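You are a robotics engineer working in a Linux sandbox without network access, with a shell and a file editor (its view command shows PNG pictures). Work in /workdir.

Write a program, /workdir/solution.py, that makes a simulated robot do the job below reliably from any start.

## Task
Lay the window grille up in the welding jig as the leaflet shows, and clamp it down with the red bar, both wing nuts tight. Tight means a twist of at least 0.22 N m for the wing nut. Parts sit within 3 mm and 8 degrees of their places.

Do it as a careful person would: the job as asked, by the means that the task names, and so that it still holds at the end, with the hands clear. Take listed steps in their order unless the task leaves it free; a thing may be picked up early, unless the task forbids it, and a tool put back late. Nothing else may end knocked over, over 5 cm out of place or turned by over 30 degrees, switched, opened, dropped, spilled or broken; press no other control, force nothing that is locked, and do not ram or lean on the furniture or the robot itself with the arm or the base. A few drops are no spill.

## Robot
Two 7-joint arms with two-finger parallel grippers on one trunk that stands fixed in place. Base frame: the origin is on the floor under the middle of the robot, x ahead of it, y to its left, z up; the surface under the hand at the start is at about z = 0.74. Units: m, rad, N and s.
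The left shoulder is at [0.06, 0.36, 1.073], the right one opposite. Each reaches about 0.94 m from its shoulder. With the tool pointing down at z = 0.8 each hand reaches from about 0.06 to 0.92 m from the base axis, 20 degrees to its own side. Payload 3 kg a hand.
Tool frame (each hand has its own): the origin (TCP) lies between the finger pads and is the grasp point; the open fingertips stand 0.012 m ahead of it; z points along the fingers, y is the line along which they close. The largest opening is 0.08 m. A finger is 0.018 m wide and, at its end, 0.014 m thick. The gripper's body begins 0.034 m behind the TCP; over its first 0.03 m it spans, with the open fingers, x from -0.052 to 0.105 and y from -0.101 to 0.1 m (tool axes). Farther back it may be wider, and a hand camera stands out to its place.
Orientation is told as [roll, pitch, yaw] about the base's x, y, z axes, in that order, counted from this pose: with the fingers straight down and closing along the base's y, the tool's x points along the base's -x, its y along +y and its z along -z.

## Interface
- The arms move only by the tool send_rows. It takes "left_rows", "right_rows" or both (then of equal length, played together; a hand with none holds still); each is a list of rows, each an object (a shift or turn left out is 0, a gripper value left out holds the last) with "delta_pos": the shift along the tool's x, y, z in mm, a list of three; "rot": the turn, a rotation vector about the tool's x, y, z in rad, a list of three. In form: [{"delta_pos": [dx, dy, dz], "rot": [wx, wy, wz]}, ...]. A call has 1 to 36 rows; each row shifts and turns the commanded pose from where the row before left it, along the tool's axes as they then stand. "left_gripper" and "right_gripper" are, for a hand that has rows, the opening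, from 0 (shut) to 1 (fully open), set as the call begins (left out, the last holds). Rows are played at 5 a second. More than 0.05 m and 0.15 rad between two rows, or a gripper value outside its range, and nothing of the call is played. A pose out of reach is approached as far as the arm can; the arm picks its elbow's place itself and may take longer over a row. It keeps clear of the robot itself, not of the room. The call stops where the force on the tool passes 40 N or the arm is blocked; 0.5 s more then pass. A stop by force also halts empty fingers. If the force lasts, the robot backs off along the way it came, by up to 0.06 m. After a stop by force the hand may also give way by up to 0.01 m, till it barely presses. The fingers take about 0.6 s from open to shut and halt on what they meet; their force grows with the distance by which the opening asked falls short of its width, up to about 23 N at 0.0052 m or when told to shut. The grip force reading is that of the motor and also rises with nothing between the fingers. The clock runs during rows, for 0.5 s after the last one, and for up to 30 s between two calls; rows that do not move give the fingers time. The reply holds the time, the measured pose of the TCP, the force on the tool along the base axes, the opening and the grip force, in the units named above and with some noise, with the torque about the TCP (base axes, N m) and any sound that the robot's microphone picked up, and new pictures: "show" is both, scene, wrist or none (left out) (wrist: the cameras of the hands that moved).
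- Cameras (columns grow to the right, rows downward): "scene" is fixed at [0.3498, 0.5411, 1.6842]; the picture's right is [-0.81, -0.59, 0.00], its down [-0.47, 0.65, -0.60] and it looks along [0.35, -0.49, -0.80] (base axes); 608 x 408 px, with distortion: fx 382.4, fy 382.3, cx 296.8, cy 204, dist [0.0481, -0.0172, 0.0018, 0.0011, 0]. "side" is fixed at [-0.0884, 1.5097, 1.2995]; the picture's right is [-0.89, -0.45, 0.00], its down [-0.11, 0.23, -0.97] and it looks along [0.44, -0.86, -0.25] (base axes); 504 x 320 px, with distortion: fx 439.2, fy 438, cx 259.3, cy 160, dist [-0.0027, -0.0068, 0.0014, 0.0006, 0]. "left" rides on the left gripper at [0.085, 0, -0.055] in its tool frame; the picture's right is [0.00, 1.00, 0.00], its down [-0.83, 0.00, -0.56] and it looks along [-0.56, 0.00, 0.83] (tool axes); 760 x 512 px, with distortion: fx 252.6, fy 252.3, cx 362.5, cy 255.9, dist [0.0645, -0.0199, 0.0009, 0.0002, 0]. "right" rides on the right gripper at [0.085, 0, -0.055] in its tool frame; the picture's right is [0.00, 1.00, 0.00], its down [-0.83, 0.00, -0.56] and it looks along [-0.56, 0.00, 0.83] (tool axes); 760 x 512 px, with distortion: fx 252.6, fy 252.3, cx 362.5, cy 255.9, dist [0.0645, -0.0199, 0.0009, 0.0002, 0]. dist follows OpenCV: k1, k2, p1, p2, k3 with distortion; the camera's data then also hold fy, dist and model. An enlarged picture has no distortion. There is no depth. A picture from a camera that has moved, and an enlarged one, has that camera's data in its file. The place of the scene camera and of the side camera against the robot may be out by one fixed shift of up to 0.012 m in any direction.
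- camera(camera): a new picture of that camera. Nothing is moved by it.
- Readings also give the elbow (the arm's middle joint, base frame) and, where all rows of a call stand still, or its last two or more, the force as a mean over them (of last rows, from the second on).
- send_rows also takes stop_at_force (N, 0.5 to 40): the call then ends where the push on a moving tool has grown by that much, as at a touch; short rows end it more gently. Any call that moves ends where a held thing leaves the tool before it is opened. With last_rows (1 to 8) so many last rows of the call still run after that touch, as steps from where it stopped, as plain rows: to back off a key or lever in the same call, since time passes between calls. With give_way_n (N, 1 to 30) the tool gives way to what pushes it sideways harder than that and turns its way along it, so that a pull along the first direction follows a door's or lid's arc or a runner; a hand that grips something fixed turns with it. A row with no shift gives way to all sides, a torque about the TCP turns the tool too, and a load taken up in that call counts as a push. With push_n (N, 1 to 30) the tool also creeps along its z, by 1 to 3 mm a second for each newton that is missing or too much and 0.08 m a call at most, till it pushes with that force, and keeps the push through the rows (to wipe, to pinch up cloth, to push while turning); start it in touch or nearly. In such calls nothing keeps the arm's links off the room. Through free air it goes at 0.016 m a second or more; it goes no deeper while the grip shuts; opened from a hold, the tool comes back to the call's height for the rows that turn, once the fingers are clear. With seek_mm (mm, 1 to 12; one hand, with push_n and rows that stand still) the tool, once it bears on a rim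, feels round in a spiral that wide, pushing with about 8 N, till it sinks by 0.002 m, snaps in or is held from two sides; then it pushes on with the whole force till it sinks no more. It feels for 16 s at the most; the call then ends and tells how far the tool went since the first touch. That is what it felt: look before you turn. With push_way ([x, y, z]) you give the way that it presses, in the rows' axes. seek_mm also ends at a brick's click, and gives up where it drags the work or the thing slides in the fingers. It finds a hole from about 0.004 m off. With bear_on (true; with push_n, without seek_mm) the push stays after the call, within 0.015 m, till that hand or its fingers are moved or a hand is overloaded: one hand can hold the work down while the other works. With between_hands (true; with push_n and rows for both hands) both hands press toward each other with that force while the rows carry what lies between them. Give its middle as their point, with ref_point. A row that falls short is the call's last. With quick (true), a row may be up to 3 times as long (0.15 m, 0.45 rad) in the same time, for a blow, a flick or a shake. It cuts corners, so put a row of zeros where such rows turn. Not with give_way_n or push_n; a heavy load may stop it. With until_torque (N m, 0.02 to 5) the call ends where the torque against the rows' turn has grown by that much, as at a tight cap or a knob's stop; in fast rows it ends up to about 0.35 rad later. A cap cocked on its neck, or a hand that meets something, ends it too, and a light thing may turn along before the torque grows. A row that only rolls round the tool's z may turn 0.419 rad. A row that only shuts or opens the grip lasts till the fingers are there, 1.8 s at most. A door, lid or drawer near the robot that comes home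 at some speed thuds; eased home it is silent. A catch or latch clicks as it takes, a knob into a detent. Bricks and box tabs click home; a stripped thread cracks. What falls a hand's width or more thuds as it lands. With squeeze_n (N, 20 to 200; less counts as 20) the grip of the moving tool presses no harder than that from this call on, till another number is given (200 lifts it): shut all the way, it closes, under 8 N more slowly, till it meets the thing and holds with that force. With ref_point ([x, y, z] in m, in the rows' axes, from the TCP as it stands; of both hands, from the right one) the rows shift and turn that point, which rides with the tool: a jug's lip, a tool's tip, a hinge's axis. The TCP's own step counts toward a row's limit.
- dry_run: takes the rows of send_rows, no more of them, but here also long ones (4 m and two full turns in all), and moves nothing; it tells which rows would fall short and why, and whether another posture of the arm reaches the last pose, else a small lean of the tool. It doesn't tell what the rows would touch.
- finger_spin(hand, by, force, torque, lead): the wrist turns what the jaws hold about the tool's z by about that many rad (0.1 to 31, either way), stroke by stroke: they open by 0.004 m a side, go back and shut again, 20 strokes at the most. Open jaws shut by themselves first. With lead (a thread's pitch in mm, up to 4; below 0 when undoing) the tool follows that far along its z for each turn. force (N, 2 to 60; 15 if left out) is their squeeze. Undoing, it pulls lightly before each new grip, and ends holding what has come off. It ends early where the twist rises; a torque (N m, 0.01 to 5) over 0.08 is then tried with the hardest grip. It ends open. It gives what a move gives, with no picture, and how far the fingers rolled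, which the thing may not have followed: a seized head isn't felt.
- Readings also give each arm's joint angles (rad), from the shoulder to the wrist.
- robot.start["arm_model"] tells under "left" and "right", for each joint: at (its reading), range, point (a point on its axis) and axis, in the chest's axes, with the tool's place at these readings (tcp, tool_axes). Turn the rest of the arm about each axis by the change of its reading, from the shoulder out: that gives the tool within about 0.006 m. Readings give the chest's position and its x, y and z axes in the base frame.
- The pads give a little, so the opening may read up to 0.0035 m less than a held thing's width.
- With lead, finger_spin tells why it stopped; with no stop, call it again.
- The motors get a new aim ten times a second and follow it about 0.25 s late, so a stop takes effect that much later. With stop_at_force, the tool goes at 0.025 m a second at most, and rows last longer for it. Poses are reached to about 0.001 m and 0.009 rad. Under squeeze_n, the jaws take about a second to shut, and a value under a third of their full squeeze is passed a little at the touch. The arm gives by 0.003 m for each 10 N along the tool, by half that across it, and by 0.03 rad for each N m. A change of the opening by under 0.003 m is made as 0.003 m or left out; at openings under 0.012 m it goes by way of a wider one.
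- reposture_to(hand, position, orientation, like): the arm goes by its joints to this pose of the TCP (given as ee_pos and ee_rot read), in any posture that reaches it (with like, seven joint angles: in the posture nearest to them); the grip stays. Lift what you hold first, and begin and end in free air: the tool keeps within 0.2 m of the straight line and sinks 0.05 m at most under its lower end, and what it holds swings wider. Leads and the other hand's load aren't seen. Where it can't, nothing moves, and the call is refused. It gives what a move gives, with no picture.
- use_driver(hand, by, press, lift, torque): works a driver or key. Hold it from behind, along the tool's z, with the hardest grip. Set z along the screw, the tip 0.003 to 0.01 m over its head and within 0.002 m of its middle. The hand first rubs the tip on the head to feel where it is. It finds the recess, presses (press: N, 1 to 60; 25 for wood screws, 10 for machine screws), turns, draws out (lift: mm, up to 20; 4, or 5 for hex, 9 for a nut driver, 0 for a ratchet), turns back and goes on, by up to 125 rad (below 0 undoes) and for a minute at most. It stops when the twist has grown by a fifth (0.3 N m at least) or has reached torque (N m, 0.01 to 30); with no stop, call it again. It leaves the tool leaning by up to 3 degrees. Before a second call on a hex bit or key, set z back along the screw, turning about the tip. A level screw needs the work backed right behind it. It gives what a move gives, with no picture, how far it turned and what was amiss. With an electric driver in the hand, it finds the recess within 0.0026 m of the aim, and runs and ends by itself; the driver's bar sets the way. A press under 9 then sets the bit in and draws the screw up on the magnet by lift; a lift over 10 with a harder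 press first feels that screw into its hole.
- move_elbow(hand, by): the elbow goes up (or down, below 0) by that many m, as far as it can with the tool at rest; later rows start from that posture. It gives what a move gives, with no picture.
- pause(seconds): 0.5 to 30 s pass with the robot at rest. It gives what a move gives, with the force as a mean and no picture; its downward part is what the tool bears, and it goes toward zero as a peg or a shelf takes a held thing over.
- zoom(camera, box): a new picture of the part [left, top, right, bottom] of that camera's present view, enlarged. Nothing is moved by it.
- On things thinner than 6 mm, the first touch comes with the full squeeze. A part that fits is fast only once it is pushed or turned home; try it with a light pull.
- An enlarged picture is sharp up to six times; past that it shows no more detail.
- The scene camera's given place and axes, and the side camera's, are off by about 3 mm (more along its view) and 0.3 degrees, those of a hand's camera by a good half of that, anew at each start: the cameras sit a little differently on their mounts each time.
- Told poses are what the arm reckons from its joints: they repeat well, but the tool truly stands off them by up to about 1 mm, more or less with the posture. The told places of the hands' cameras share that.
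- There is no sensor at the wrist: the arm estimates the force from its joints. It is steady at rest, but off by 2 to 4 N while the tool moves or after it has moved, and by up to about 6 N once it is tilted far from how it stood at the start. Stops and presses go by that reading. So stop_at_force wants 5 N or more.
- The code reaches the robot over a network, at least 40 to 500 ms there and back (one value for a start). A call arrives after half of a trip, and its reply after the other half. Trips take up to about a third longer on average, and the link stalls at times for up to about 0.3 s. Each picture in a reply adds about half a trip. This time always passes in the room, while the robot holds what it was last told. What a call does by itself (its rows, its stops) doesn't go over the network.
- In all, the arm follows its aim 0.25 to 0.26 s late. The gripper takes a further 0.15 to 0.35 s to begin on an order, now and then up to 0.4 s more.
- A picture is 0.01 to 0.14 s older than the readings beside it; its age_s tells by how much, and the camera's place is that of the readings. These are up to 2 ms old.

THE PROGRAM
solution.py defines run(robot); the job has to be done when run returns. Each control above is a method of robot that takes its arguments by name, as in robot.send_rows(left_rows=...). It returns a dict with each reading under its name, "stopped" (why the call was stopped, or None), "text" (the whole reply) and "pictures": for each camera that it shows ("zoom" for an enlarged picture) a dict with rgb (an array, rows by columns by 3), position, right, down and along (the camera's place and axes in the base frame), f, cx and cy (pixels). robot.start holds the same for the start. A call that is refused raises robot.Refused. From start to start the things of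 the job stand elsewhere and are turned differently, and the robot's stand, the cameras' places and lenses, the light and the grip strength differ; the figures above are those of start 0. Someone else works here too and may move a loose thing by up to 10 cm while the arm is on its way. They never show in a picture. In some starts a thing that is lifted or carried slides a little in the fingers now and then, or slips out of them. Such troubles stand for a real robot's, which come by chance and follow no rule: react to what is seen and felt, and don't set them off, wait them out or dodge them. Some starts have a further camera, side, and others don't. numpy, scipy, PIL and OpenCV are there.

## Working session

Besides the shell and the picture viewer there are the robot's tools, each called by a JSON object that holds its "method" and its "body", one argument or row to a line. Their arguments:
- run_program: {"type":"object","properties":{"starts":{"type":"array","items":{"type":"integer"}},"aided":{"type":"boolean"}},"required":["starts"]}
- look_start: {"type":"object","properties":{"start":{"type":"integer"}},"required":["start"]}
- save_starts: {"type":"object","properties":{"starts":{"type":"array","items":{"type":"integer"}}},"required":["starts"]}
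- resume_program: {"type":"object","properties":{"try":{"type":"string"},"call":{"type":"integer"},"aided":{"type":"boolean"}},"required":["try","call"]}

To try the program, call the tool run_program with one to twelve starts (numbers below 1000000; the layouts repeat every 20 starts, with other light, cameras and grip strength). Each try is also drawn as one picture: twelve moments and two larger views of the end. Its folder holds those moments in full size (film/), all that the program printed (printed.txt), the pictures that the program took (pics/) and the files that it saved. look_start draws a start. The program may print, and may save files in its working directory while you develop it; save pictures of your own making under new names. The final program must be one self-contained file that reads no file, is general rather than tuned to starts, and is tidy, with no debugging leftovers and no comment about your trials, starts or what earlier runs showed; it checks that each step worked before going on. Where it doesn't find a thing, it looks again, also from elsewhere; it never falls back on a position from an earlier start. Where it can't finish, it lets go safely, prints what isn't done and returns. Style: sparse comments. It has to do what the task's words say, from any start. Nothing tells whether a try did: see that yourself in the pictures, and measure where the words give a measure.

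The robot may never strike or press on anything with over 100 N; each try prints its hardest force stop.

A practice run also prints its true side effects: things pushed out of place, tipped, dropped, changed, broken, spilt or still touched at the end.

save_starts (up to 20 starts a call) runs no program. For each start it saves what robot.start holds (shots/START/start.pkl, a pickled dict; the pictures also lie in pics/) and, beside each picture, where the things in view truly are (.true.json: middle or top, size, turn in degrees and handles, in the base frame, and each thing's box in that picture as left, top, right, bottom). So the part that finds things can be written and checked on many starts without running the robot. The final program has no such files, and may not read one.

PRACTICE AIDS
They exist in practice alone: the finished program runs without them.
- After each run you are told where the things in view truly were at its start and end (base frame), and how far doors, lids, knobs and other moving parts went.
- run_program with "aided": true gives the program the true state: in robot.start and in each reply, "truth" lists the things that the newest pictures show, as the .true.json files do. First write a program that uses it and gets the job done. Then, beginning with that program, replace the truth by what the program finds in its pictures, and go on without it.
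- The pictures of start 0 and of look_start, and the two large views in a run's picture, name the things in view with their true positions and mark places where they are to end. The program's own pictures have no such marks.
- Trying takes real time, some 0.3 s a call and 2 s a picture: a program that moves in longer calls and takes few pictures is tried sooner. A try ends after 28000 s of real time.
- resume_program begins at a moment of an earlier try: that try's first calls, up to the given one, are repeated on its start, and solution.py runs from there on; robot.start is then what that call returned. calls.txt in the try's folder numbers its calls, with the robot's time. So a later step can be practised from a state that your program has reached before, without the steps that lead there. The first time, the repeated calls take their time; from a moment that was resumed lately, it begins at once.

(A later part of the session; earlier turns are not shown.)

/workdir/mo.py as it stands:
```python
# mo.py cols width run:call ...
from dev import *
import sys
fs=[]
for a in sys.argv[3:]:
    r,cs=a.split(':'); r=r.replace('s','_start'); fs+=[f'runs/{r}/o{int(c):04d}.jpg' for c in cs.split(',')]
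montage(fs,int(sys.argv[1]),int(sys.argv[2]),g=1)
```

```bash
cd /workdir && cat src/10_shapes.py; cat dev.py
```

```text
"""Lays the window grille up in the welding jig and clamps it down.

Poses are 4x4 matrices in the base frame. The jig's frame sits on its plate in the middle of the
grille, x toward the spear tips. Shapes are drawn in millimetres; everything else is in metres.
"""
import collections
import contextlib
import functools
import itertools
from dataclasses import dataclass, replace

import cv2
import numpy as np
from scipy.interpolate import CubicSpline
from scipy.spatial import ConvexHull
from scipy.spatial.transform import Rotation

MM = 1e-3
DEG = np.pi / 180
UP = np.array([0.0, 0.0, 1.0])


# ---------------------------------------------------------------- poses

def pose(shift=(0, 0, 0), turn=(0, 0, 0)):
    T = np.eye(4)
    T[:3, :3] = cv2.Rodrigues(np.asarray(turn, float))[0]
    T[:3, 3] = shift
    return T


def flat(x, y, z, yaw=0.0):
    return pose((x, y, z), (0, 0, yaw))


def inv(T):
    return np.linalg.inv(T)


def apply(T, points):
    return np.asarray(points) @ T[:3, :3].T + T[:3, 3]


def apply_each(poses, points):
    return points @ np.swapaxes(poses[..., :3, :3], -1, -2) + poses[..., None, :3, 3]


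def moved(T, shift=(0, 0, 0), turn=(0, 0, 0)):
    """T turned about its own origin and shifted, both along the axes that it is given in."""
    out = pose(turn=turn) @ T
    out[:3, 3] = T[:3, 3] + shift
    return out


def raised(T, height):
    return moved(T, UP * height)


def turn_between(A, B):
    return Rotation.from_matrix(B[:3, :3] @ A[:3, :3].T).as_rotvec()


def yaw_of(T):
    return np.arctan2(T[1, 0], T[0, 0])


def norm(v):
    return np.linalg.norm(v, axis=-1)


def unit(v):
    return v / np.maximum(norm(v), 1e-12)[..., None]


def lean_onto(a, b):
    """The shortest turn that takes direction a to direction b."""
    axis = np.cross(a, b)
    if norm(axis) < 1e-9 and np.dot(a, b) < 0:
        return unit(np.cross(a, [0.0, 1.0, 0.01])) * np.pi
    return unit(axis) * np.arctan2(norm(axis), np.dot(a, b))


def lattice(*axes):
    return np.stack(np.meshgrid(*axes, indexing='ij'), -1).reshape(-1, len(axes)).astype(float)


# ---------------------------------------------------------------- shapes

def rectangle(x0, x1, y0, y1):
    return np.array([(x0, y0), (x1, y0), (x1, y1), (x0, y1)], float)


def circle(radius, x=0.0, y=0.0, n=48):
    a = np.linspace(0, 2 * np.pi, n, endpoint=False)
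    return np.c_[x + radius * np.cos(a), y + radius * np.sin(a)]


def along_line(line, spacing, closed=True):
    """Evenly spaced points on a polyline and their tangents; corners are left out."""
    line = np.vstack([line, line[:1]]) if closed else np.asarray(line, float)
    s = np.r_[0, np.cumsum(norm(np.diff(line, axis=0)))]
    at = np.arange(spacing / 2, s[-1], spacing)
    before, here, after = (np.c_[np.interp(at + d, s, line[:, 0]), np.interp(at + d, s, line[:, 1])]
                           for d in (-0.5 * MM, 0, 0.5 * MM))
    straight = (unit(here - before) * unit(after - here)).sum(1) > 0.95
    return here[straight], unit(after - before)[straight]


def at_height(points, z):
    return np.c_[points, np.full(len(points), z)]


class Prism:
    """An outline with holes, extruded from z0 to z1."""
    CELL = 0.25 * MM

    def __init__(self, loops, z0, z1, frame=np.eye(4), sharp=True):
        self.loops = [np.asarray(loop, float) * MM for loop in loops]
        self.z0, self.z1, self.frame, self.sharp = z0 * MM, z1 * MM, frame, sharp
        self.into = inv(frame)
        self.low, self.high = self.loops[0].min(0) - 10 * MM, self.loops[0].max(0) + 10 * MM
        inside = np.zeros(np.ceil((self.high - self.low) / self.CELL).astype(int)[::-1] + 2, np.uint8)
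        cv2.fillPoly(inside, [np.round((loop - self.low) / self.CELL * 16).astype(np.int32)
                              for loop in self.loops], 1, shift=4)
        depth = np.maximum(cv2.distanceTransform(inside, cv2.DIST_L2, 5) - 1, 0)
        self.field = (cv2.distanceTransform(1 - inside, cv2.DIST_L2, 5) - depth) * self.CELL

    def distance(self, points):
        q = apply(self.into, points)
        near = np.clip(q[..., :2], self.low, self.high)
        cell = ((near - self.low) / self.CELL + 0.5).astype(int)
        sideways = self.field[cell[..., 1], cell[..., 0]] + np.abs(near - q[..., :2]).max(-1)
        return np.maximum(sideways, np.maximum(self.z0 - q[..., 2], q[..., 2] - self.z1))

    def rims(self, z):
        return [apply(self.frame, at_height(loop, z)) for loop in self.loops]

    def skin(self, spacing):
        across = lattice(*(np.arange(a, b, spacing) for a, b in zip(self.low, self.high)))
        across = across[self.distance(apply(self.frame, at_height(across, (self.z0 + self.z1) / 2))) < 0]
        around = np.vstack([np.linspace(a, b, int(norm(b - a) / spacing) + 1, endpoint=False)
                            for loop in self.loops for a, b in zip(loop, np.roll(loop, 1, 0))])
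        levels = np.linspace(self.z0, self.z1, int((self.z1 - self.z0) / spacing) + 2)
        return apply(self.frame, np.vstack([at_height(around, z) for z in levels]
                                           + [at_height(across, z) for z in (self.z0, self.z1)]))

    def edges(self, spacing):
        """Rows of point, tangent and the normals of the two faces that meet there."""
        rows = []
        for k, loop in enumerate(self.loops):
            turned = np.sign(cv2.contourArea(np.float32(loop / MM), True)) * (-1 if k else 1)
            sides = np.roll(loop, -1, 0) - loop
            if len(loop) > 12:
                p, t = along_line(loop, spacing)
            else:
                counts = np.ceil(3 * np.sqrt(norm(sides) / spacing)).astype(int)
                p = np.vstack([a + d * (np.arange(n)[:, None] + 1) / (n + 1) for a, d, n in zip(loop, sides, counts)])
                t = np.repeat(unit(sides), counts, 0)
                faces = np.cross(at_height(unit(sides), 0), UP) * turned
                for corner, a, b in zip(loop, faces, np.roll(faces, 1, 0)):
                    if np.cross(b, a)[2] * turned > 0.7:
                        rows += [[(np.r_[corner, z], UP, a, b)] for z in np.linspace(self.z0, self.z1, 7)[1:-1]]
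            t = at_height(t, 0)
            for z, cap in ((self.z0, -UP), (self.z1, UP)):
                rows.append(np.stack([at_height(p, z), t, np.cross(t, UP) * turned, np.tile(cap, (len(p), 1))], 1))
        rows = np.vstack(rows) @ self.frame[:3, :3].T
        rows[:, 0] += self.frame[:3, 3]
        return rows


class Marks:
    """Points on lines that a camera can find: edges, or with ridge set, bright strokes."""

    def __init__(self, points, tangents, ridge=False):
        self.points, self.tangents = points, tangents
        self.ridge = np.broadcast_to(ridge, len(points))

    def seen_from(self, eye):
        return np.ones(len(self.points), bool)

    def outline_from(self, eye):
        return np.ones(len(self.points), bool)


class Shape(Marks):
    """A part: its prisms, its colour and the turns that leave it looking the same."""

    def __init__(self, name, colour, prisms, symmetries, spacing=2.0):
        self.name, self.colour, self.prisms, self.symmetries = name, colour, prisms, symmetries
        edges = np.vstack([prism.edges(spacing * MM) for prism in prisms if prism.sharp])
        edges = edges[self.distance(edges[:, 0] + edges[:, 2] * MM - edges[:, 3] * MM) > 0]
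        super().__init__(edges[:, 0], edges[:, 1])
        self.faces = edges[:, 2:]
        self.corners = np.vstack([rim for p in prisms for z in (p.z0, p.z1) for rim in p.rims(z)])
        self.low, self.high = self.corners.min(0), self.corners.max(0)
        self.radius = norm(self.corners).max()
        grid = lattice(*(np.arange(a + 0.7 * MM, b, 1.5 * MM) for a, b in zip(self.low, self.high)))
        self.body = grid[self.distance(grid) < -0.5 * MM]
        self.skin = np.vstack([prism.skin(1.4 * MM) for prism in prisms])
        self.sparse = self.body[np.random.default_rng(0).permutation(len(self.body))[:150]]

    def distance(self, points):
        return np.min([prism.distance(points) for prism in self.prisms], axis=0)

    def seen_from(self, eye):
        steps = np.array([1, 2, 3.5, 5, 7, 9, 11, 13, 16, 20]) * MM
        rays = self.points[:, None] + unit(eye - self.points)[:, None] * steps[:, None]
        return self.distance(rays).min(1) > -0.3 * MM

    def outline_from(self, eye):
        return (self.faces * (eye - self.points)[:, None]).sum(2).min(1) < 0


def turns(about_z, about_x=1, about_y=1):
    return [pose(turn=(0, 0, 2 * np.pi * i / about_z)) @ pose(turn=(2 * np.pi * j / about_x, 0, 0))
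            @ pose(turn=(0, 2 * np.pi * k / about_y, 0))
            for k in range(about_y) for j in range(about_x) for i in range(about_z)]


def scroll_line():
    half = np.array([(0, 26.5), (21.0, 21.75), (34.45, 10.7), (40.15, -3.75), (34.7, -19.95), (21.3, -26.45),
                     (7.5, -19.95), (3.4, -6.15), (8.7, 3.35), (17.0, 6.4), (24.55, 3.85), (27.6, -0.75),
                     (28.05, -4.0)])
    line = np.vstack([half[:0:-1] * [-1, 1], half])
    s = np.r_[0, np.cumsum(norm(np.diff(line, axis=0)))]
    return CubicSpline(s, line)(np.linspace(0, s[-1], 110))


def strip(line, width):
    side = unit(np.gradient(line, axis=0)) @ [[0, 1], [-1, 0]] * width / 2
    return np.vstack([line + side, (line - side)[::-1]])


def bar(x0, x1, sharp=True, bevel=0.0):
    return Prism([rectangle(x0, x1, bevel - 6, 6 - bevel)], -6, 6, sharp=sharp)


def mirrored(half):
    return np.vstack([half, np.array(half)[::-1] * [1, -1]])


SCROLL_LINE = scroll_line()
SPEAR_OUTLINE = np.array([(-20, -6), (-8, -6), (0, -12), (20, 0), (0, 12), (-8, 6), (-20, 6)], float)
CLAMP_OUTLINE = mirrored([(-142, -7), (-140.8, -9.8), (-138, -11), (138, -11), (140.8, -9.8), (142, -7)])
WING = np.array([(7.5, -4), (15, -1), (20, 7), (20, 13), (17, 16), (13, 15), (7.5, 6)])
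STUD_SPAN, STUD_HEIGHT = 130.1, 32
THREAD_TRAVEL, THREAD_LEAD = 6.5 * MM, 1.25 * MM

RAIL = Shape('long rail', 'iron', [bar(-109.5, 109.5, bevel=0.2)], turns(2, 4), 1.2)
PLAIN = Shape('plain bar', 'iron', [bar(-84, 84, bevel=0.2)], turns(2, 4), 1.2)
TWISTED = Shape('twisted bar', 'iron', [bar(-84, -50), bar(-50, 50, False), bar(50, 84)], turns(2, 4))
SCROLL = Shape('scroll', 'iron', [Prism([strip(SCROLL_LINE, 3)], -6, 6)], turns(1, 1, 2), 2.5)
RING = Shape('ring', 'iron', [Prism([circle(27.6), circle(24.8)], -5.6, 5.6)], turns(24, 2))
DIAMOND = Shape('diamond', 'brass', [Prism([circle(27.6, n=4), circle(23.4, n=4)], -6, 6)], turns(4, 2), 1.5)
SPEAR = Shape('spear tip', 'brass', [Prism([SPEAR_OUTLINE], -6, 6)], turns(1, 2))
CLAMP = Shape('clamp bar', 'red', [Prism([CLAMP_OUTLINE, circle(4.5, -STUD_SPAN), circle(4.5, STUD_SPAN)], -4, 4)],
              turns(2, 2), 1.2)
NUT = Shape('wing nut', 'steel', [Prism([circle(8.85), circle(4.3)], -5.6, 5.6)]
            + [Prism([WING * [s, 1]], -2.2, 2.2, pose(turn=(np.pi / 2, 0, 0))) for s in (1, -1)], turns(2))
SQUARE_BARS = (RAIL, PLAIN, TWISTED)
BARS = (CLAMP,) + SQUARE_BARS
SHAPES = BARS + (SCROLL, RING, DIAMOND, SPEAR, NUT)

# The leaflet's steps, in order: the part and its places (x, y, z in mm, yaw in degrees) in the jig.
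LEAFLET = [
    (RAIL, [(90.5, 0, 6, 90), (-90.5, 0, 6, 90)]),
    (PLAIN, [(0, -103.5, 6, 0), (0, 103.5, 6, 0)]),
    (TWISTED, [(0, -34.5, 6, 0), (0, 34.5, 6, 0)]),
    (SCROLL, [(42.2, -69, 6, 180), (-42.2, -69, 6, 180), (42.2, 69, 6, 0), (-42.2, 69, 6, 0)]),
    (RING, [(56.3, 0, 6, 0), (-56.3, 0, 6, 0)]),
    (DIAMOND, [(0, 0, 6, 0)]),
    (SPEAR, [(117, -34.5, 6, 0), (117, 34.5, 6, 0)]),
    (CLAMP, [(0, 0, 16, 90)]),
    (NUT, [(0, -STUD_SPAN, 26, 0), (0, STUD_SPAN, 26, 0)]),
]

PINS = MM * np.array(sorted(
    {(i * x, j * y) for i in (1, -1) for j in (1, -1)
     for x, y in [(18, 0), (35.2, 0), (81, 25), (81, 44), (81, 94), (81, 113), (90.5, 113), (100, 80)]}
    | {(x, j * y) for j in (1, -1) for x, y in [(102.5, 25), (102.5, 44), (131.8, 27), (131.8, 42)]}))
STUDS = MM * np.array([(0, -STUD_SPAN), (0, STUD_SPAN)])
PLATE = MM * np.array([(-108, -148), (143, 148)])
BOARD = MM * np.array([(-142.5, -430), (177.5, 430)])
BOARD_TOP, TABLE_TOP = -6 * MM, -16 * MM
SIDE_WALL, BACK_WALL = -0.585, 0.37
LEAFLET_FOOT, LEAFLET_HALF_WIDTH = 185 * MM, 212 * MM
POSTS = ([Prism([circle(3, *p / MM, n=12)], 0, 8) for p in PINS]
         + [Prism([circle(4, *p / MM, n=12)], 0, STUD_HEIGHT) for p in STUDS])
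LEAFLET_AREA = Prism([rectangle(182, 330, -218, 218)], -16, 10)


def jig_marks():
    """The drawing on the plate."""
    lines = [(circle(25.5, n=4), True)]
    for i in (1, -1):
        lines += [([(-83, i * y), (83, i * y)], False) for y in (34.5, 103.5)]
        lines += [([(i * 90.5, -108), (i * 90.5, 108)], False), (circle(26.5, i * 56.3), True),
                  (SPEAR_OUTLINE + [117, i * 34.5], True)]
        lines += [((SCROLL_LINE + [x, 69]) * [1, i], False) for x in (42.2, -42.2)]
    points, tangents = zip(*(along_line(np.array(line) * MM, 3 * MM, closed) for line, closed in lines))
    return Marks(at_height(np.vstack(points), 0.5 * MM), at_height(np.vstack(tangents), 0), ridge=True)


DRAWING = jig_marks()
from base import *
def ld(p): return pickle.load(open(p if p.endswith('.pkl') else p+'.pkl','rb'))
def rect(pic,o,a,b,ra,rb,res):
    u=np.arange(ra[0],ra[1],res); v=np.arange(rb[0],rb[1],res)
    P=np.array(o)+u[None,:,None]*np.array(a)+v[:,None,None]*np.array(b)
    uv=proj(pic,P).astype(np.float32)
    return cv2.remap(pic['rgb'],uv[...,0],uv[...,1],cv2.INTER_LINEAR)[:,:,::-1].copy()
def grid(im,ra,rb,res,st):
    ov=im.copy()
    for x in np.arange(np.ceil(ra[0]/st)*st,ra[1],st):
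        c=int(round((x-ra[0])/res)); cv2.line(ov,(c,0),(c,im.shape[0]),(0,255,255),1)
    for y in np.arange(np.ceil(rb[0]/st)*st,rb[1],st):
        c=int(round((y-rb[0])/res)); cv2.line(ov,(0,c),(im.shape[1],c),(0,255,255),1)
    im=cv2.addWeighted(im,.75,ov,.25,0)
    for x in np.arange(np.ceil(ra[0]/st)*st,ra[1],st):
        c=int(round((x-ra[0])/res)); cv2.putText(im,f'{x*1000:.0f}',(c+1,10),0,.35,(255,0,0))
    for y in np.arange(np.ceil(rb[0]/st)*st,rb[1],st):
        c=int(round((y-rb[0])/res)); cv2.putText(im,f'{y*1000:.0f}',(0,c-1),0,.35,(255,0,0))
    return im
def gam(im,g=0.6): return (255*(im/255.)**g).astype(np.uint8)
def montage(files,cols,w=480,out='v/a.png',g=.8):
    ims=[f if not isinstance(f,str) else cv2.imread(f) for f in files]; h=int(w*ims[0].shape[0]/ims[0].shape[1])
    ims=[cv2.resize(i,(w,h),interpolation=cv2.INTER_AREA) for i in ims]
    while len(ims)%cols: ims.append(ims[0]*0)
    cv2.imwrite(out,gam(np.vstack([np.hstack(ims[i:i+cols]) for i in range(0,len(ims),cols)]),g))
JB=[(.725,0),(.675,.1),(.725,0),(.725,0),(.675,.1),(.675,.05),(.775,.05),(.725,0),(.675,.05),(.775,0),(.675,.05),(.675,0),(.725,0),(.725,0),(.675,.1),(.725,-.05),(.775,.05),(.675,0),(.725,.05),(.725,.1)]
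def Gof(i): return np.array([*JB[i%20],.756])+[-.0173,-.0255,0]
def unpack(p):
    from lib import View
    v=View(p); v.hidden=p['hidden']; return v
def overlay(v,parts,k=2,g=.7):
    from lib import apply,inv
    im=cv2.resize(gam(v.rgb[:,:,::-1],g),None,fx=k,fy=k,interpolation=cv2.INTER_CUBIC)
    for p in parts:
        sh,T=(p.shape,p.pose) if hasattr(p,'shape') else p
        keep=sh.seen_from(apply(inv(T),v.eye))
        for u in v.project(apply(T,sh.points[keep])): cv2.circle(im,tuple(np.round(((u+.5)*k-.5)*4).astype(int).tolist()),3,(0,0,255),-1,shift=2)
        if hasattr(p,'score'): cv2.putText(im,f'{sh.name[:5]} {p.score:.2f}',tuple((v.project(T[:3,3])*k).astype(int).tolist()),0,.5,(255,255,0),1)
    return im
def crops(files,point,half=50,k=4,cols=2):
    from lib import apply,SHAPES
    ims=[]
    for f in files:
        d=ld(f); v=unpack(d); sh={s.name:s for s in SHAPES}[d['shape']]
        u=np.clip(v.project(point(d,v)).astype(int),half,v.size-half)
        for parts in ([],[(sh,d['guess'])],[(sh,d['found'])]):
            ims.append(overlay(v,parts,k)[(u[1]-half)*k:(u[1]+half)*k,(u[0]-half)*k:(u[0]+half)*k])
    montage(ims,3,2*half*k,g=1)
def near_end(d,v):
    from lib import apply,norm
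    P=apply(d['found'],[[.084,0,0],[-.084,0,0]]); return P[norm(P-v.eye).argmin()]
```

```bash
cd /workdir && python mo.py 2 700 028s62:324,326 028s69:394 && tail -22 runs/028_start62/log.txt | cut -c1-170
```

```text
#297 == 14 spear tip cpu68
  #297 pick l c1.5 at[ 439.2 -157.1  743.5] t0 g0/59/21 o33 tcp13 p-20 roll0 sl21 to [822.3   9.4]
  #300 reposture [ 0.2 -0.3 -0.4  2.6 -0.1  0.8 -0. ]
  #302 again 0.99 [-1.2  0.8 -0.1][ 0.  -0.   0.5] true [0.44, -0.156, 0.746] y-19.0 t0
  #305 grip 20.1
  #308 register 0.89 n270 [-1.3  0.8  0. ][ 0.   0.  -0.1]
  #308 track 0.98 [-0.   0.3  0.2][-0.6 -0.1 -1.8]
  #310 track 1.00 [-0.  -0.3 -0.1][-0.3  0.3 -1. ]
  #315 lower True [ 0.5 -0.5  0.2][-0.3 -0.1 -0.1] F[ 2.   0.5 -0.4] w20.1 partz 9.0
  #319 register 0.79 n252 [ 0.5 -0.2  1.5][0.  0.  0.1]
  #319 track 0.80 [-0.5 -0.1 -0. ][-0.   0.  -0.5]
  #319 track 0.59 [-1.3 -0.1 -6. ][15.7 14.  -2.3]
  #319 inspect 0.6 0.80 [-0.5 -0.1 -0. ][-0.   0.  -0.5] true [0.823, 0.01, 0.762] y-90.0 t0
  #324 track 0.57 [ 0.2 -0.5 -0. ][ 0. -0. -0.]
  #324 track 0.64 [-0.6 -0.3 -4.5][49.2  0.3 -0.3]
  #324 inspect inf 0.64 [-0.6 -0.3  3. ][12.2  1.4  0.3] true [0.707, -0.06, 0.762] y-90.0 t0
  #326 track 0.64 [-0.8 -0.4  0. ][ 0. -0. -0.]
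  #326 track 0.73 [-0.9 -0.3 -4.5][49.  -1.6 -0.1]
  #326 inspect inf 0.73 [-0.9 -0.3  3. ][12.  -0.3 -0.1] true [0.706, 0.01, 0.762] y-90.0 t0
  #326 review 13
#326 == 13 twisted bar cpu71
UNFINISHED 326 Unfinished('the place of a twisted bar cannot be reached') 
```

View /workdir/v/a.png

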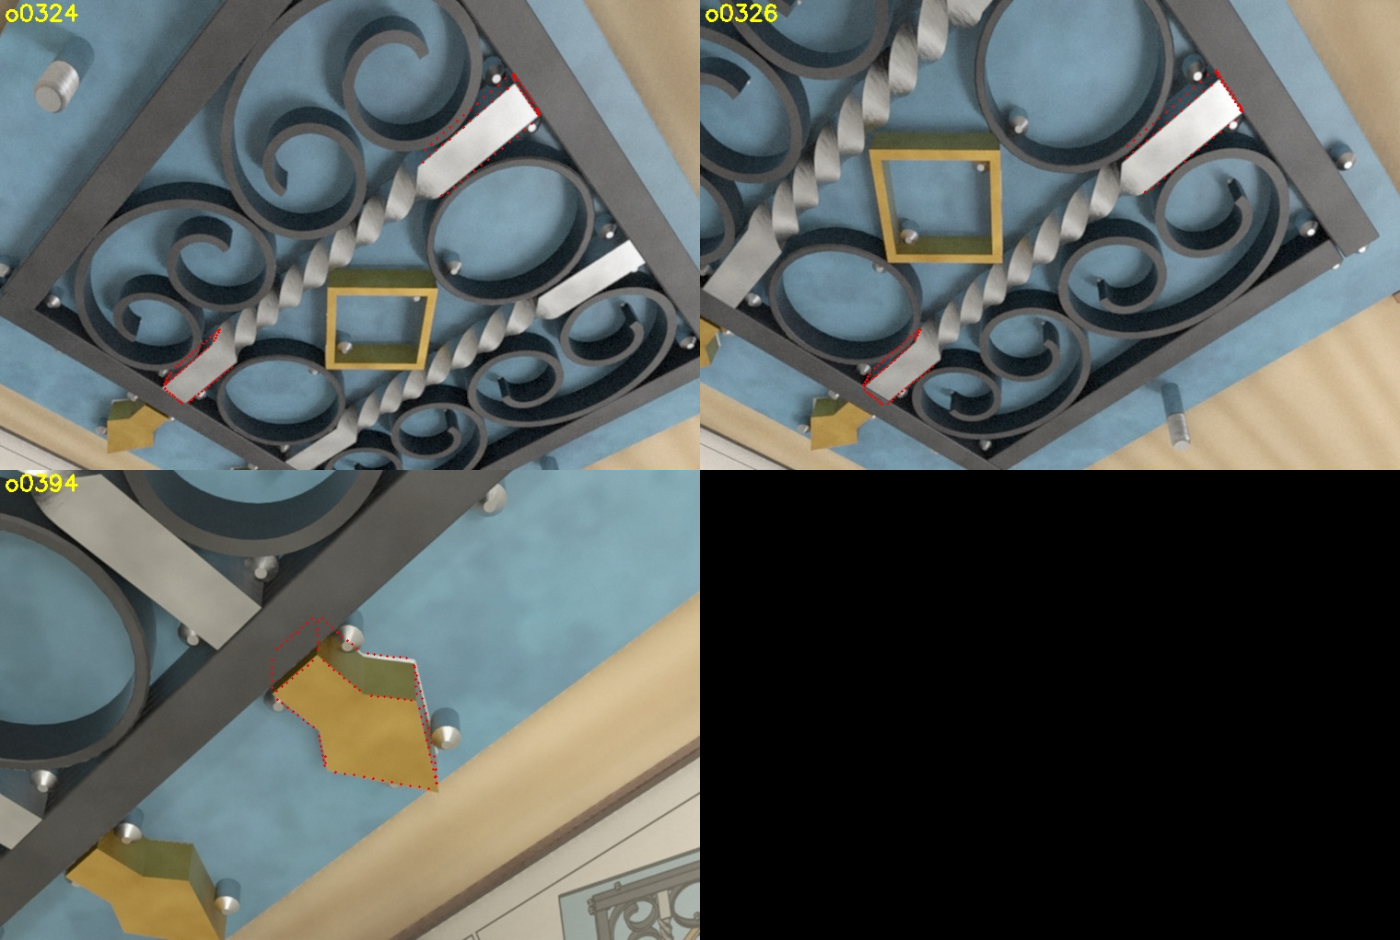

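```bash
cd /workdir && cat src/30_arm.py; cat ed.py; sed -n '/#38[0-9] /p;/#39[0-9] /p;/#40[0-9] /p' runs/028_start69/log.txt | cut -c1-150
```

```text
# ---------------------------------------------------------------- arms

STILL, DOWN = np.eye(4), np.diag([-1.0, 1.0, -1.0, 1.0])
CAMERA = pose((0.085, 0, -0.055), (0, -np.arctan2(0.085, 0.125), 0)) @ pose(turn=(0, 0, np.pi / 2))
FULL_OPENING, FINGER_TIP, FINGER_HALF_WIDTH, FINGER_THICKNESS = 80 * MM, 11.7 * MM, 8.8 * MM, 14.3 * MM
UPPER_ARM, FOREARM, FOREARM_CRANK, WRIST_OFFSET, HAND_LENGTH = 0.3266, 0.3928, 12.1 * DEG, 0.088, 0.207
FINGER_SIDE = np.array([(-0.5, 11.7), (14.3, 11.7), (14.3, -5), (26.5, -24), (26.5, -34), (11, -34), (11, -23),
                        (17, -23), (7, -6), (-0.5, -6)])
FINGERS = [Prism([FINGER_SIDE * [s, 1]], -8.8, 8.8, pose(turn=unit(np.ones(3)) * 120 * DEG)) for s in (1, -1)]


def tool_at(point, yaw=0.0, pitch=0.0):
    return flat(*point, yaw) @ pose(turn=(0, pitch, 0)) @ DOWN


def finger_marks(width):
    """Edges of the dark pads, and for each the direction away from the pad."""
    points, tangents, outward = [], [], []
    for s in (1, -1):
        face = width / 2 / MM
        for p, t, out in [(lattice([8.75], [s * (face + 9.45)], np.linspace(-3, 7, 16)), (0, 0, 1), (0, s, 0)),
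                          (lattice(np.linspace(-6, 6, 16), [s * (face + 8.15)], [-5.3]), (1, 0, 0), (0, s, -1)),
                          (lattice([8.75], s * (face + np.linspace(1, 8, 8)), [10.0]), (0, 1, 0), (0, 0, 1))]:
            points += list(p * MM)
            tangents += [t] * len(p)
            outward += [out] * len(p)
    return Marks(np.array(points), np.array(tangents, float)), np.array(outward, float)


class Linkage:
    """An arm's joints, to foresee where its elbow goes."""

    def __init__(self, model, chest):
        self.zero, self.axes = np.array(model['at']), unit(np.array(model['axis']))
        self.points, self.limits = np.add(model['point'], chest), np.array(model['range'])
        self.tool = pose(np.add(model['tcp'], chest), Rotation.from_matrix(model['tool_axes']).inv().as_rotvec())

    def at(self, angles):
        """The tool's pose, and the joints' places and axes."""
        T, points, axes = np.eye(4), [], []
        for point, axis, angle in zip(self.points, self.axes, angles - self.zero):
            points.append(apply(T, point))
            axes.append(T[:3, :3] @ axis)
            T = T @ pose(point, axis * angle) @ pose(-point)
        return T @ self.tool, np.array(points), np.array(axes)

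    def follow(self, angles, path):
        """The angles and the joints' places along a path of the tool, with the joints moving as little as they can."""
        states = []
        for goal in path:
            for _ in range(3):
                tool, points, axes = self.at(angles)
                J = np.c_[np.cross(axes, tool[:3, 3] - points), axes].T
                error = np.r_[goal[:3, 3] - tool[:3, 3], turn_between(tool, goal)]
                angles = angles + np.clip(J.T @ np.linalg.solve(J @ J.T + 1e-4 * np.eye(6), error), -0.3, 0.3)
            states.append((angles, points))
        return [np.array(column) for column in zip(*states)]


class Arm:
    def __init__(self, robot, name):
        self.robot, self.name = robot, name
        self.side = 1 if name == 'left' else -1
        start = robot.start
        self.shoulder = np.array(start['chest position']) + [0.06, 0.36 * self.side, 0]
        self.linkage = Linkage(start['arm_model'][name], start['chest position'])
        self.lens = View(robot.camera(camera=name)['pictures'][name])
        self.mount = np.eye(4)
        self.frame = np.eye(4)
        self.bias = np.zeros(3)
        self.border = 0.0
        self.load = None
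        self.read(start)

    def read(self, reply, steps=None):
        """Takes in a reply. The aim is the commanded pose, which the arm misses a little each time."""
        self.reply = reply
        turn = Rotation.from_euler('xyz', reply[self.name + '_ee_rot']).as_rotvec()
        self.told = pose(reply[self.name + '_ee_pos'], turn) @ DOWN
        self.width = reply[self.name + '_width']
        self.force = np.array(reply[self.name + '_force'])
        self.angles = np.array(reply[self.name + '_joint angles'])
        self.tool = self.frame @ moved(self.told, self.bias)
        aim = functools.reduce(np.matmul, steps, self.aim) if steps else self.told
        self.aim = moved(aim, (self.told - aim)[:3, 3] / 4, turn_between(aim, self.told) / 4)

    # -- kinematics

    def middle_yaw(self, T):
        d = T[..., :3, 3] - self.shoulder
        return np.arctan2(d[..., 1], d[..., 0]) - self.side * 45 * DEG

    def roll(self, T):
        """How far the last joint stands from the middle of its range."""
        R = (T @ DOWN)[..., :3, :3]
        yaw = np.arctan2(R[..., 1, 0] - R[..., 0, 1], R[..., 0, 0] + R[..., 1, 1])
        return (yaw - self.middle_yaw(T) + np.pi) % (2 * np.pi) - np.pi

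    def slack(self, T):
        """How much farther the arm could stretch from these tool poses."""
        axis = T[..., :3, 2]
        d = T[..., :3, 3] - HAND_LENGTH * axis - self.shoulder
        along = (d * axis).sum(-1)
        return UPPER_ARM + FOREARM - np.hypot(norm(d - along[..., None] * axis) - WRIST_OFFSET, along)

    def wrist_bend(self, T):
        """How much steeper than the forearm the tool points."""
        axis, span = T[..., :3, 2], UPPER_ARM + FOREARM - np.maximum(self.slack(T), MM)
        d = T[..., :3, 3] - HAND_LENGTH * axis - self.shoulder
        steepness = np.arctan2(-axis[..., 2], (axis[..., :2] * unit(d[..., :2])).sum(-1))
        rise = np.arcsin(np.clip((d[..., 2] - WRIST_OFFSET * np.cos(steepness)) / span, -1, 1))
        fall = np.arccos(np.clip((span ** 2 + FOREARM ** 2 - UPPER_ARM ** 2) / (2 * span * FOREARM), -1, 1))
        return steepness - fall + rise - FOREARM_CRANK

    def postures(self, T):
        """Joint angles that reach this pose, with the elbow more or less to either side."""
        d = T[:3, 3] - self.shoulder
        first, last = -self.side * np.arctan2(d[1], d[0]), self.linkage.limits[6].mean() + self.side * self.roll(T)
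        return [self.linkage.follow(np.array([first + swing, 0.5, -swing, 1.9, 0, 0.7, last]), [T] * 4)[0][-1]
                for swing in np.linspace(-0.6, 1.2, 7)]

    def path(self, goals, speed, start=None):
        """Poses one row apart that ease from the present pose through the goals."""
        poses = [self.frame @ moved(self.aim, self.bias) if start is None else start]
        for goal in goals:
            a, b = (np.r_[T[:3, 3], lean_onto(-UP, T[:3, 2]), self.middle_yaw(T) + self.roll(T)]
                    for T in (poses[-1], goal))
            d = b - a
            if np.abs(d).max() < 1e-5:
                continue
            rows = int(np.ceil(max(norm(d[:3]) / (speed / 5), (norm(d[3:6]) + abs(d[6])) / 0.14, 1)))
            shares = np.r_[0.5, np.ones(rows - 1), 0.5] if rows > 1 else np.ones(1)
            for q in a + np.cumsum(shares / rows)[:, None] * d:
                poses.append(pose(q[:3], q[3:6]) @ flat(0, 0, 0, q[6]) @ DOWN)
        return poses

    # -- motion

    def play(self, steps, opening=None, **options):
        """Returns whether all steps were played in full."""
        if opening is not None:
            options[self.name + '_gripper'] = float(np.clip(opening / FULL_OPENING, 0, 1))
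        for batch in (steps[i:i + 36] for i in range(0, len(steps), 36)):
            rows = [{'delta_pos': (T[:3, 3] / MM).tolist(), 'rot': turn_between(STILL, T).tolist()} for T in batch]
            reply = self.robot.send_rows(**{self.name + '_rows': rows}, **options)
            whole = not reply['stopped'] and 'out of reach' not in reply['text']
            self.read(reply, batch if whole else None)
            if not whole:
                return False
        return True

    def go(self, *goals, speed=0.2, opening=None, **options):
        poses = self.path(goals, speed)
        return self.play([inv(a) @ b for a, b in zip(poses, poses[1:])] + [STILL] * 2, opening, **options)

    def reposture(self, angles):
        with contextlib.suppress(self.robot.Refused):
            self.read(self.robot.reposture_to(hand=self.name, position=self.reply[self.name + '_ee_pos'],
                                              orientation=self.reply[self.name + '_ee_rot'], like=angles.tolist()))

    def grip(self, opening):
        self.play([STILL] * 5, opening)

    # -- camera

    def look(self, points, margin=0.0):
        """An enlarged picture that takes in these points."""
        self.lens.pose = self.tool @ CAMERA
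        pixels, size = self.lens.project(points), self.lens.size
        border = margin * self.lens.scale(np.mean(points, axis=0))
        low, high = np.clip(pixels.min(0) - border, 0, size), np.clip(pixels.max(0) + border, 0, size)
        half = size / 2 * np.clip(((high - low) / size).max(), 1 / 5, 1)
        middle = np.clip((low + high) / 2, half, size - half)
        box = [int(round(v)) for v in np.r_[middle - half, middle + half]]
        view = View(self.robot.zoom(camera=self.name, box=box)['pictures']['zoom'], self.mount)
        tool = view.pose @ inv(CAMERA @ self.mount)
        self.bias = tool[:3, 3] - self.told[:3, 3]
        self.tool, view.pose = self.frame @ tool, self.frame @ view.pose
        view.hidden = view.cover([([finger], self.tool @ pose((0, s * self.width / 2, 0)))
                                  for finger, s in zip(FINGERS, (1, -1))], 3)
        view.hidden[max(0, int(view.project(apply(self.tool, [0.02, 0, -0.031]))[1])):] = 1
        return view

    def calibrate(self):
        """Finds how the camera sits on its mount from where it sees the open fingers."""
        marks, outward = finger_marks(FULL_OPENING)
        view = self.look(apply(self.tool, marks.points), 10 * MM)
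        shifts = lattice(*[np.arange(-7, 7.1, 0.5) * MM] * 3)
        grey = view.log.mean(2)
        light, dark = (sample(grey, view.project(apply(self.tool, marks.points + s * outward) + shifts[:, None]))
                       for s in (0.5 * MM, -0.5 * MM))
        guess = moved(self.tool, shifts[np.clip(light - dark, -0.8, 0.8).sum(1).argmax()])
        seen = fit(marks, guess, [view], (3, 3, 3, 0.01, 0.01, 0.01), (1, 0.5), [view.blank()])
        if seen.score > 0.7:
            self.mount = self.mount @ inv(view.pose) @ self.tool @ inv(seen.pose) @ view.pose
        return seen.score > 0.7

    def correct(self, view, error):
        self.frame, self.tool, view.pose = (inv(error) @ T for T in (self.frame, self.tool, view.pose))

    def vantage(self, target, distance, yaw=0.0, least_slant=0):
        """The tool pose whose camera looks down on the target as steeply as the arm's reach allows."""
        for slant in np.arange(least_slant, 50, 2) * DEG:
            eye = target + distance * np.array([-np.sin(slant) * np.cos(yaw), -np.sin(slant) * np.sin(yaw),
                                                np.cos(slant)])
            T = tool_at(eye, yaw, 19 * DEG - slant) @ pose(-CAMERA[:3, 3])
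            if self.slack(T) > 20 * MM:
                break
        return T
def sub(f,a,b):
    f='/workdir/'+f; s=open(f).read(); assert s.count(a)==1,(f,a,s.count(a)); open(f,'w').write(s.replace(a,b))
  #380 grip 20.5
  #383 register 0.76 n264 [ 0.7 -0.8 -1. ][-0.  -0.   0.2]
  #383 track 0.86 [-2.4  1.9 -1.8][ 4.7  7.2 -2.4]
  #385 track 0.95 [-0.2 -0.  -0.1][ 0.8  0.5 -0.5]
  #390 lower True [ 0.1 -0.2  0.5][-0.3  0.1 -0. ] F[ 2.7 -2.   1.4] w20.5 partz 15.0
  #394 track 0.80 [ 0.6  0.  -0. ][-0.   0.  -0.6]
  #394 track 0.80 [-1.5  1.8 -4.5][22.9 12.8 -2.5]
  #394 inspect inf 0.80 [-1.5  1.8  3. ][ 0.   3.6 -1.8] true [0.875, 0.01, 0.762] y-91.0 t0
  #394 pick l c3.8 at[872.1  12.  763.2] t4 g0/59/21 o33 tcp14 p40 roll0 sl8 to [873.6  10.2]
  #396 again 0.88 [ 3.5 -1.7 -3.6][ 1.8 -4.1  1.3] true [0.875, 0.01, 0.762] y-91.0 t0
  #399 grip 19.8
  #402 register 0.77 n278 [ 1.2 -0.9 -0.2][ 0.  -0.   0.1]
  #402 track 0.98 [ 0.1 -0.1  1.4][-0.8 -0.1 -0.7]
  #404 track 1.00 [-1.   0.9 -2.1][5.2 9.2 0.5]
  #406 register 0.86 n199 [0.5 0.7 1.3][-0.   0.  -0.1]
  #406 track 0.90 [-0.1  0.3  0.1][1.9 3.  0.6]
  #408 track 0.90 [-0.   0.  -0.4][ 0.  -0.2  0. ]
```

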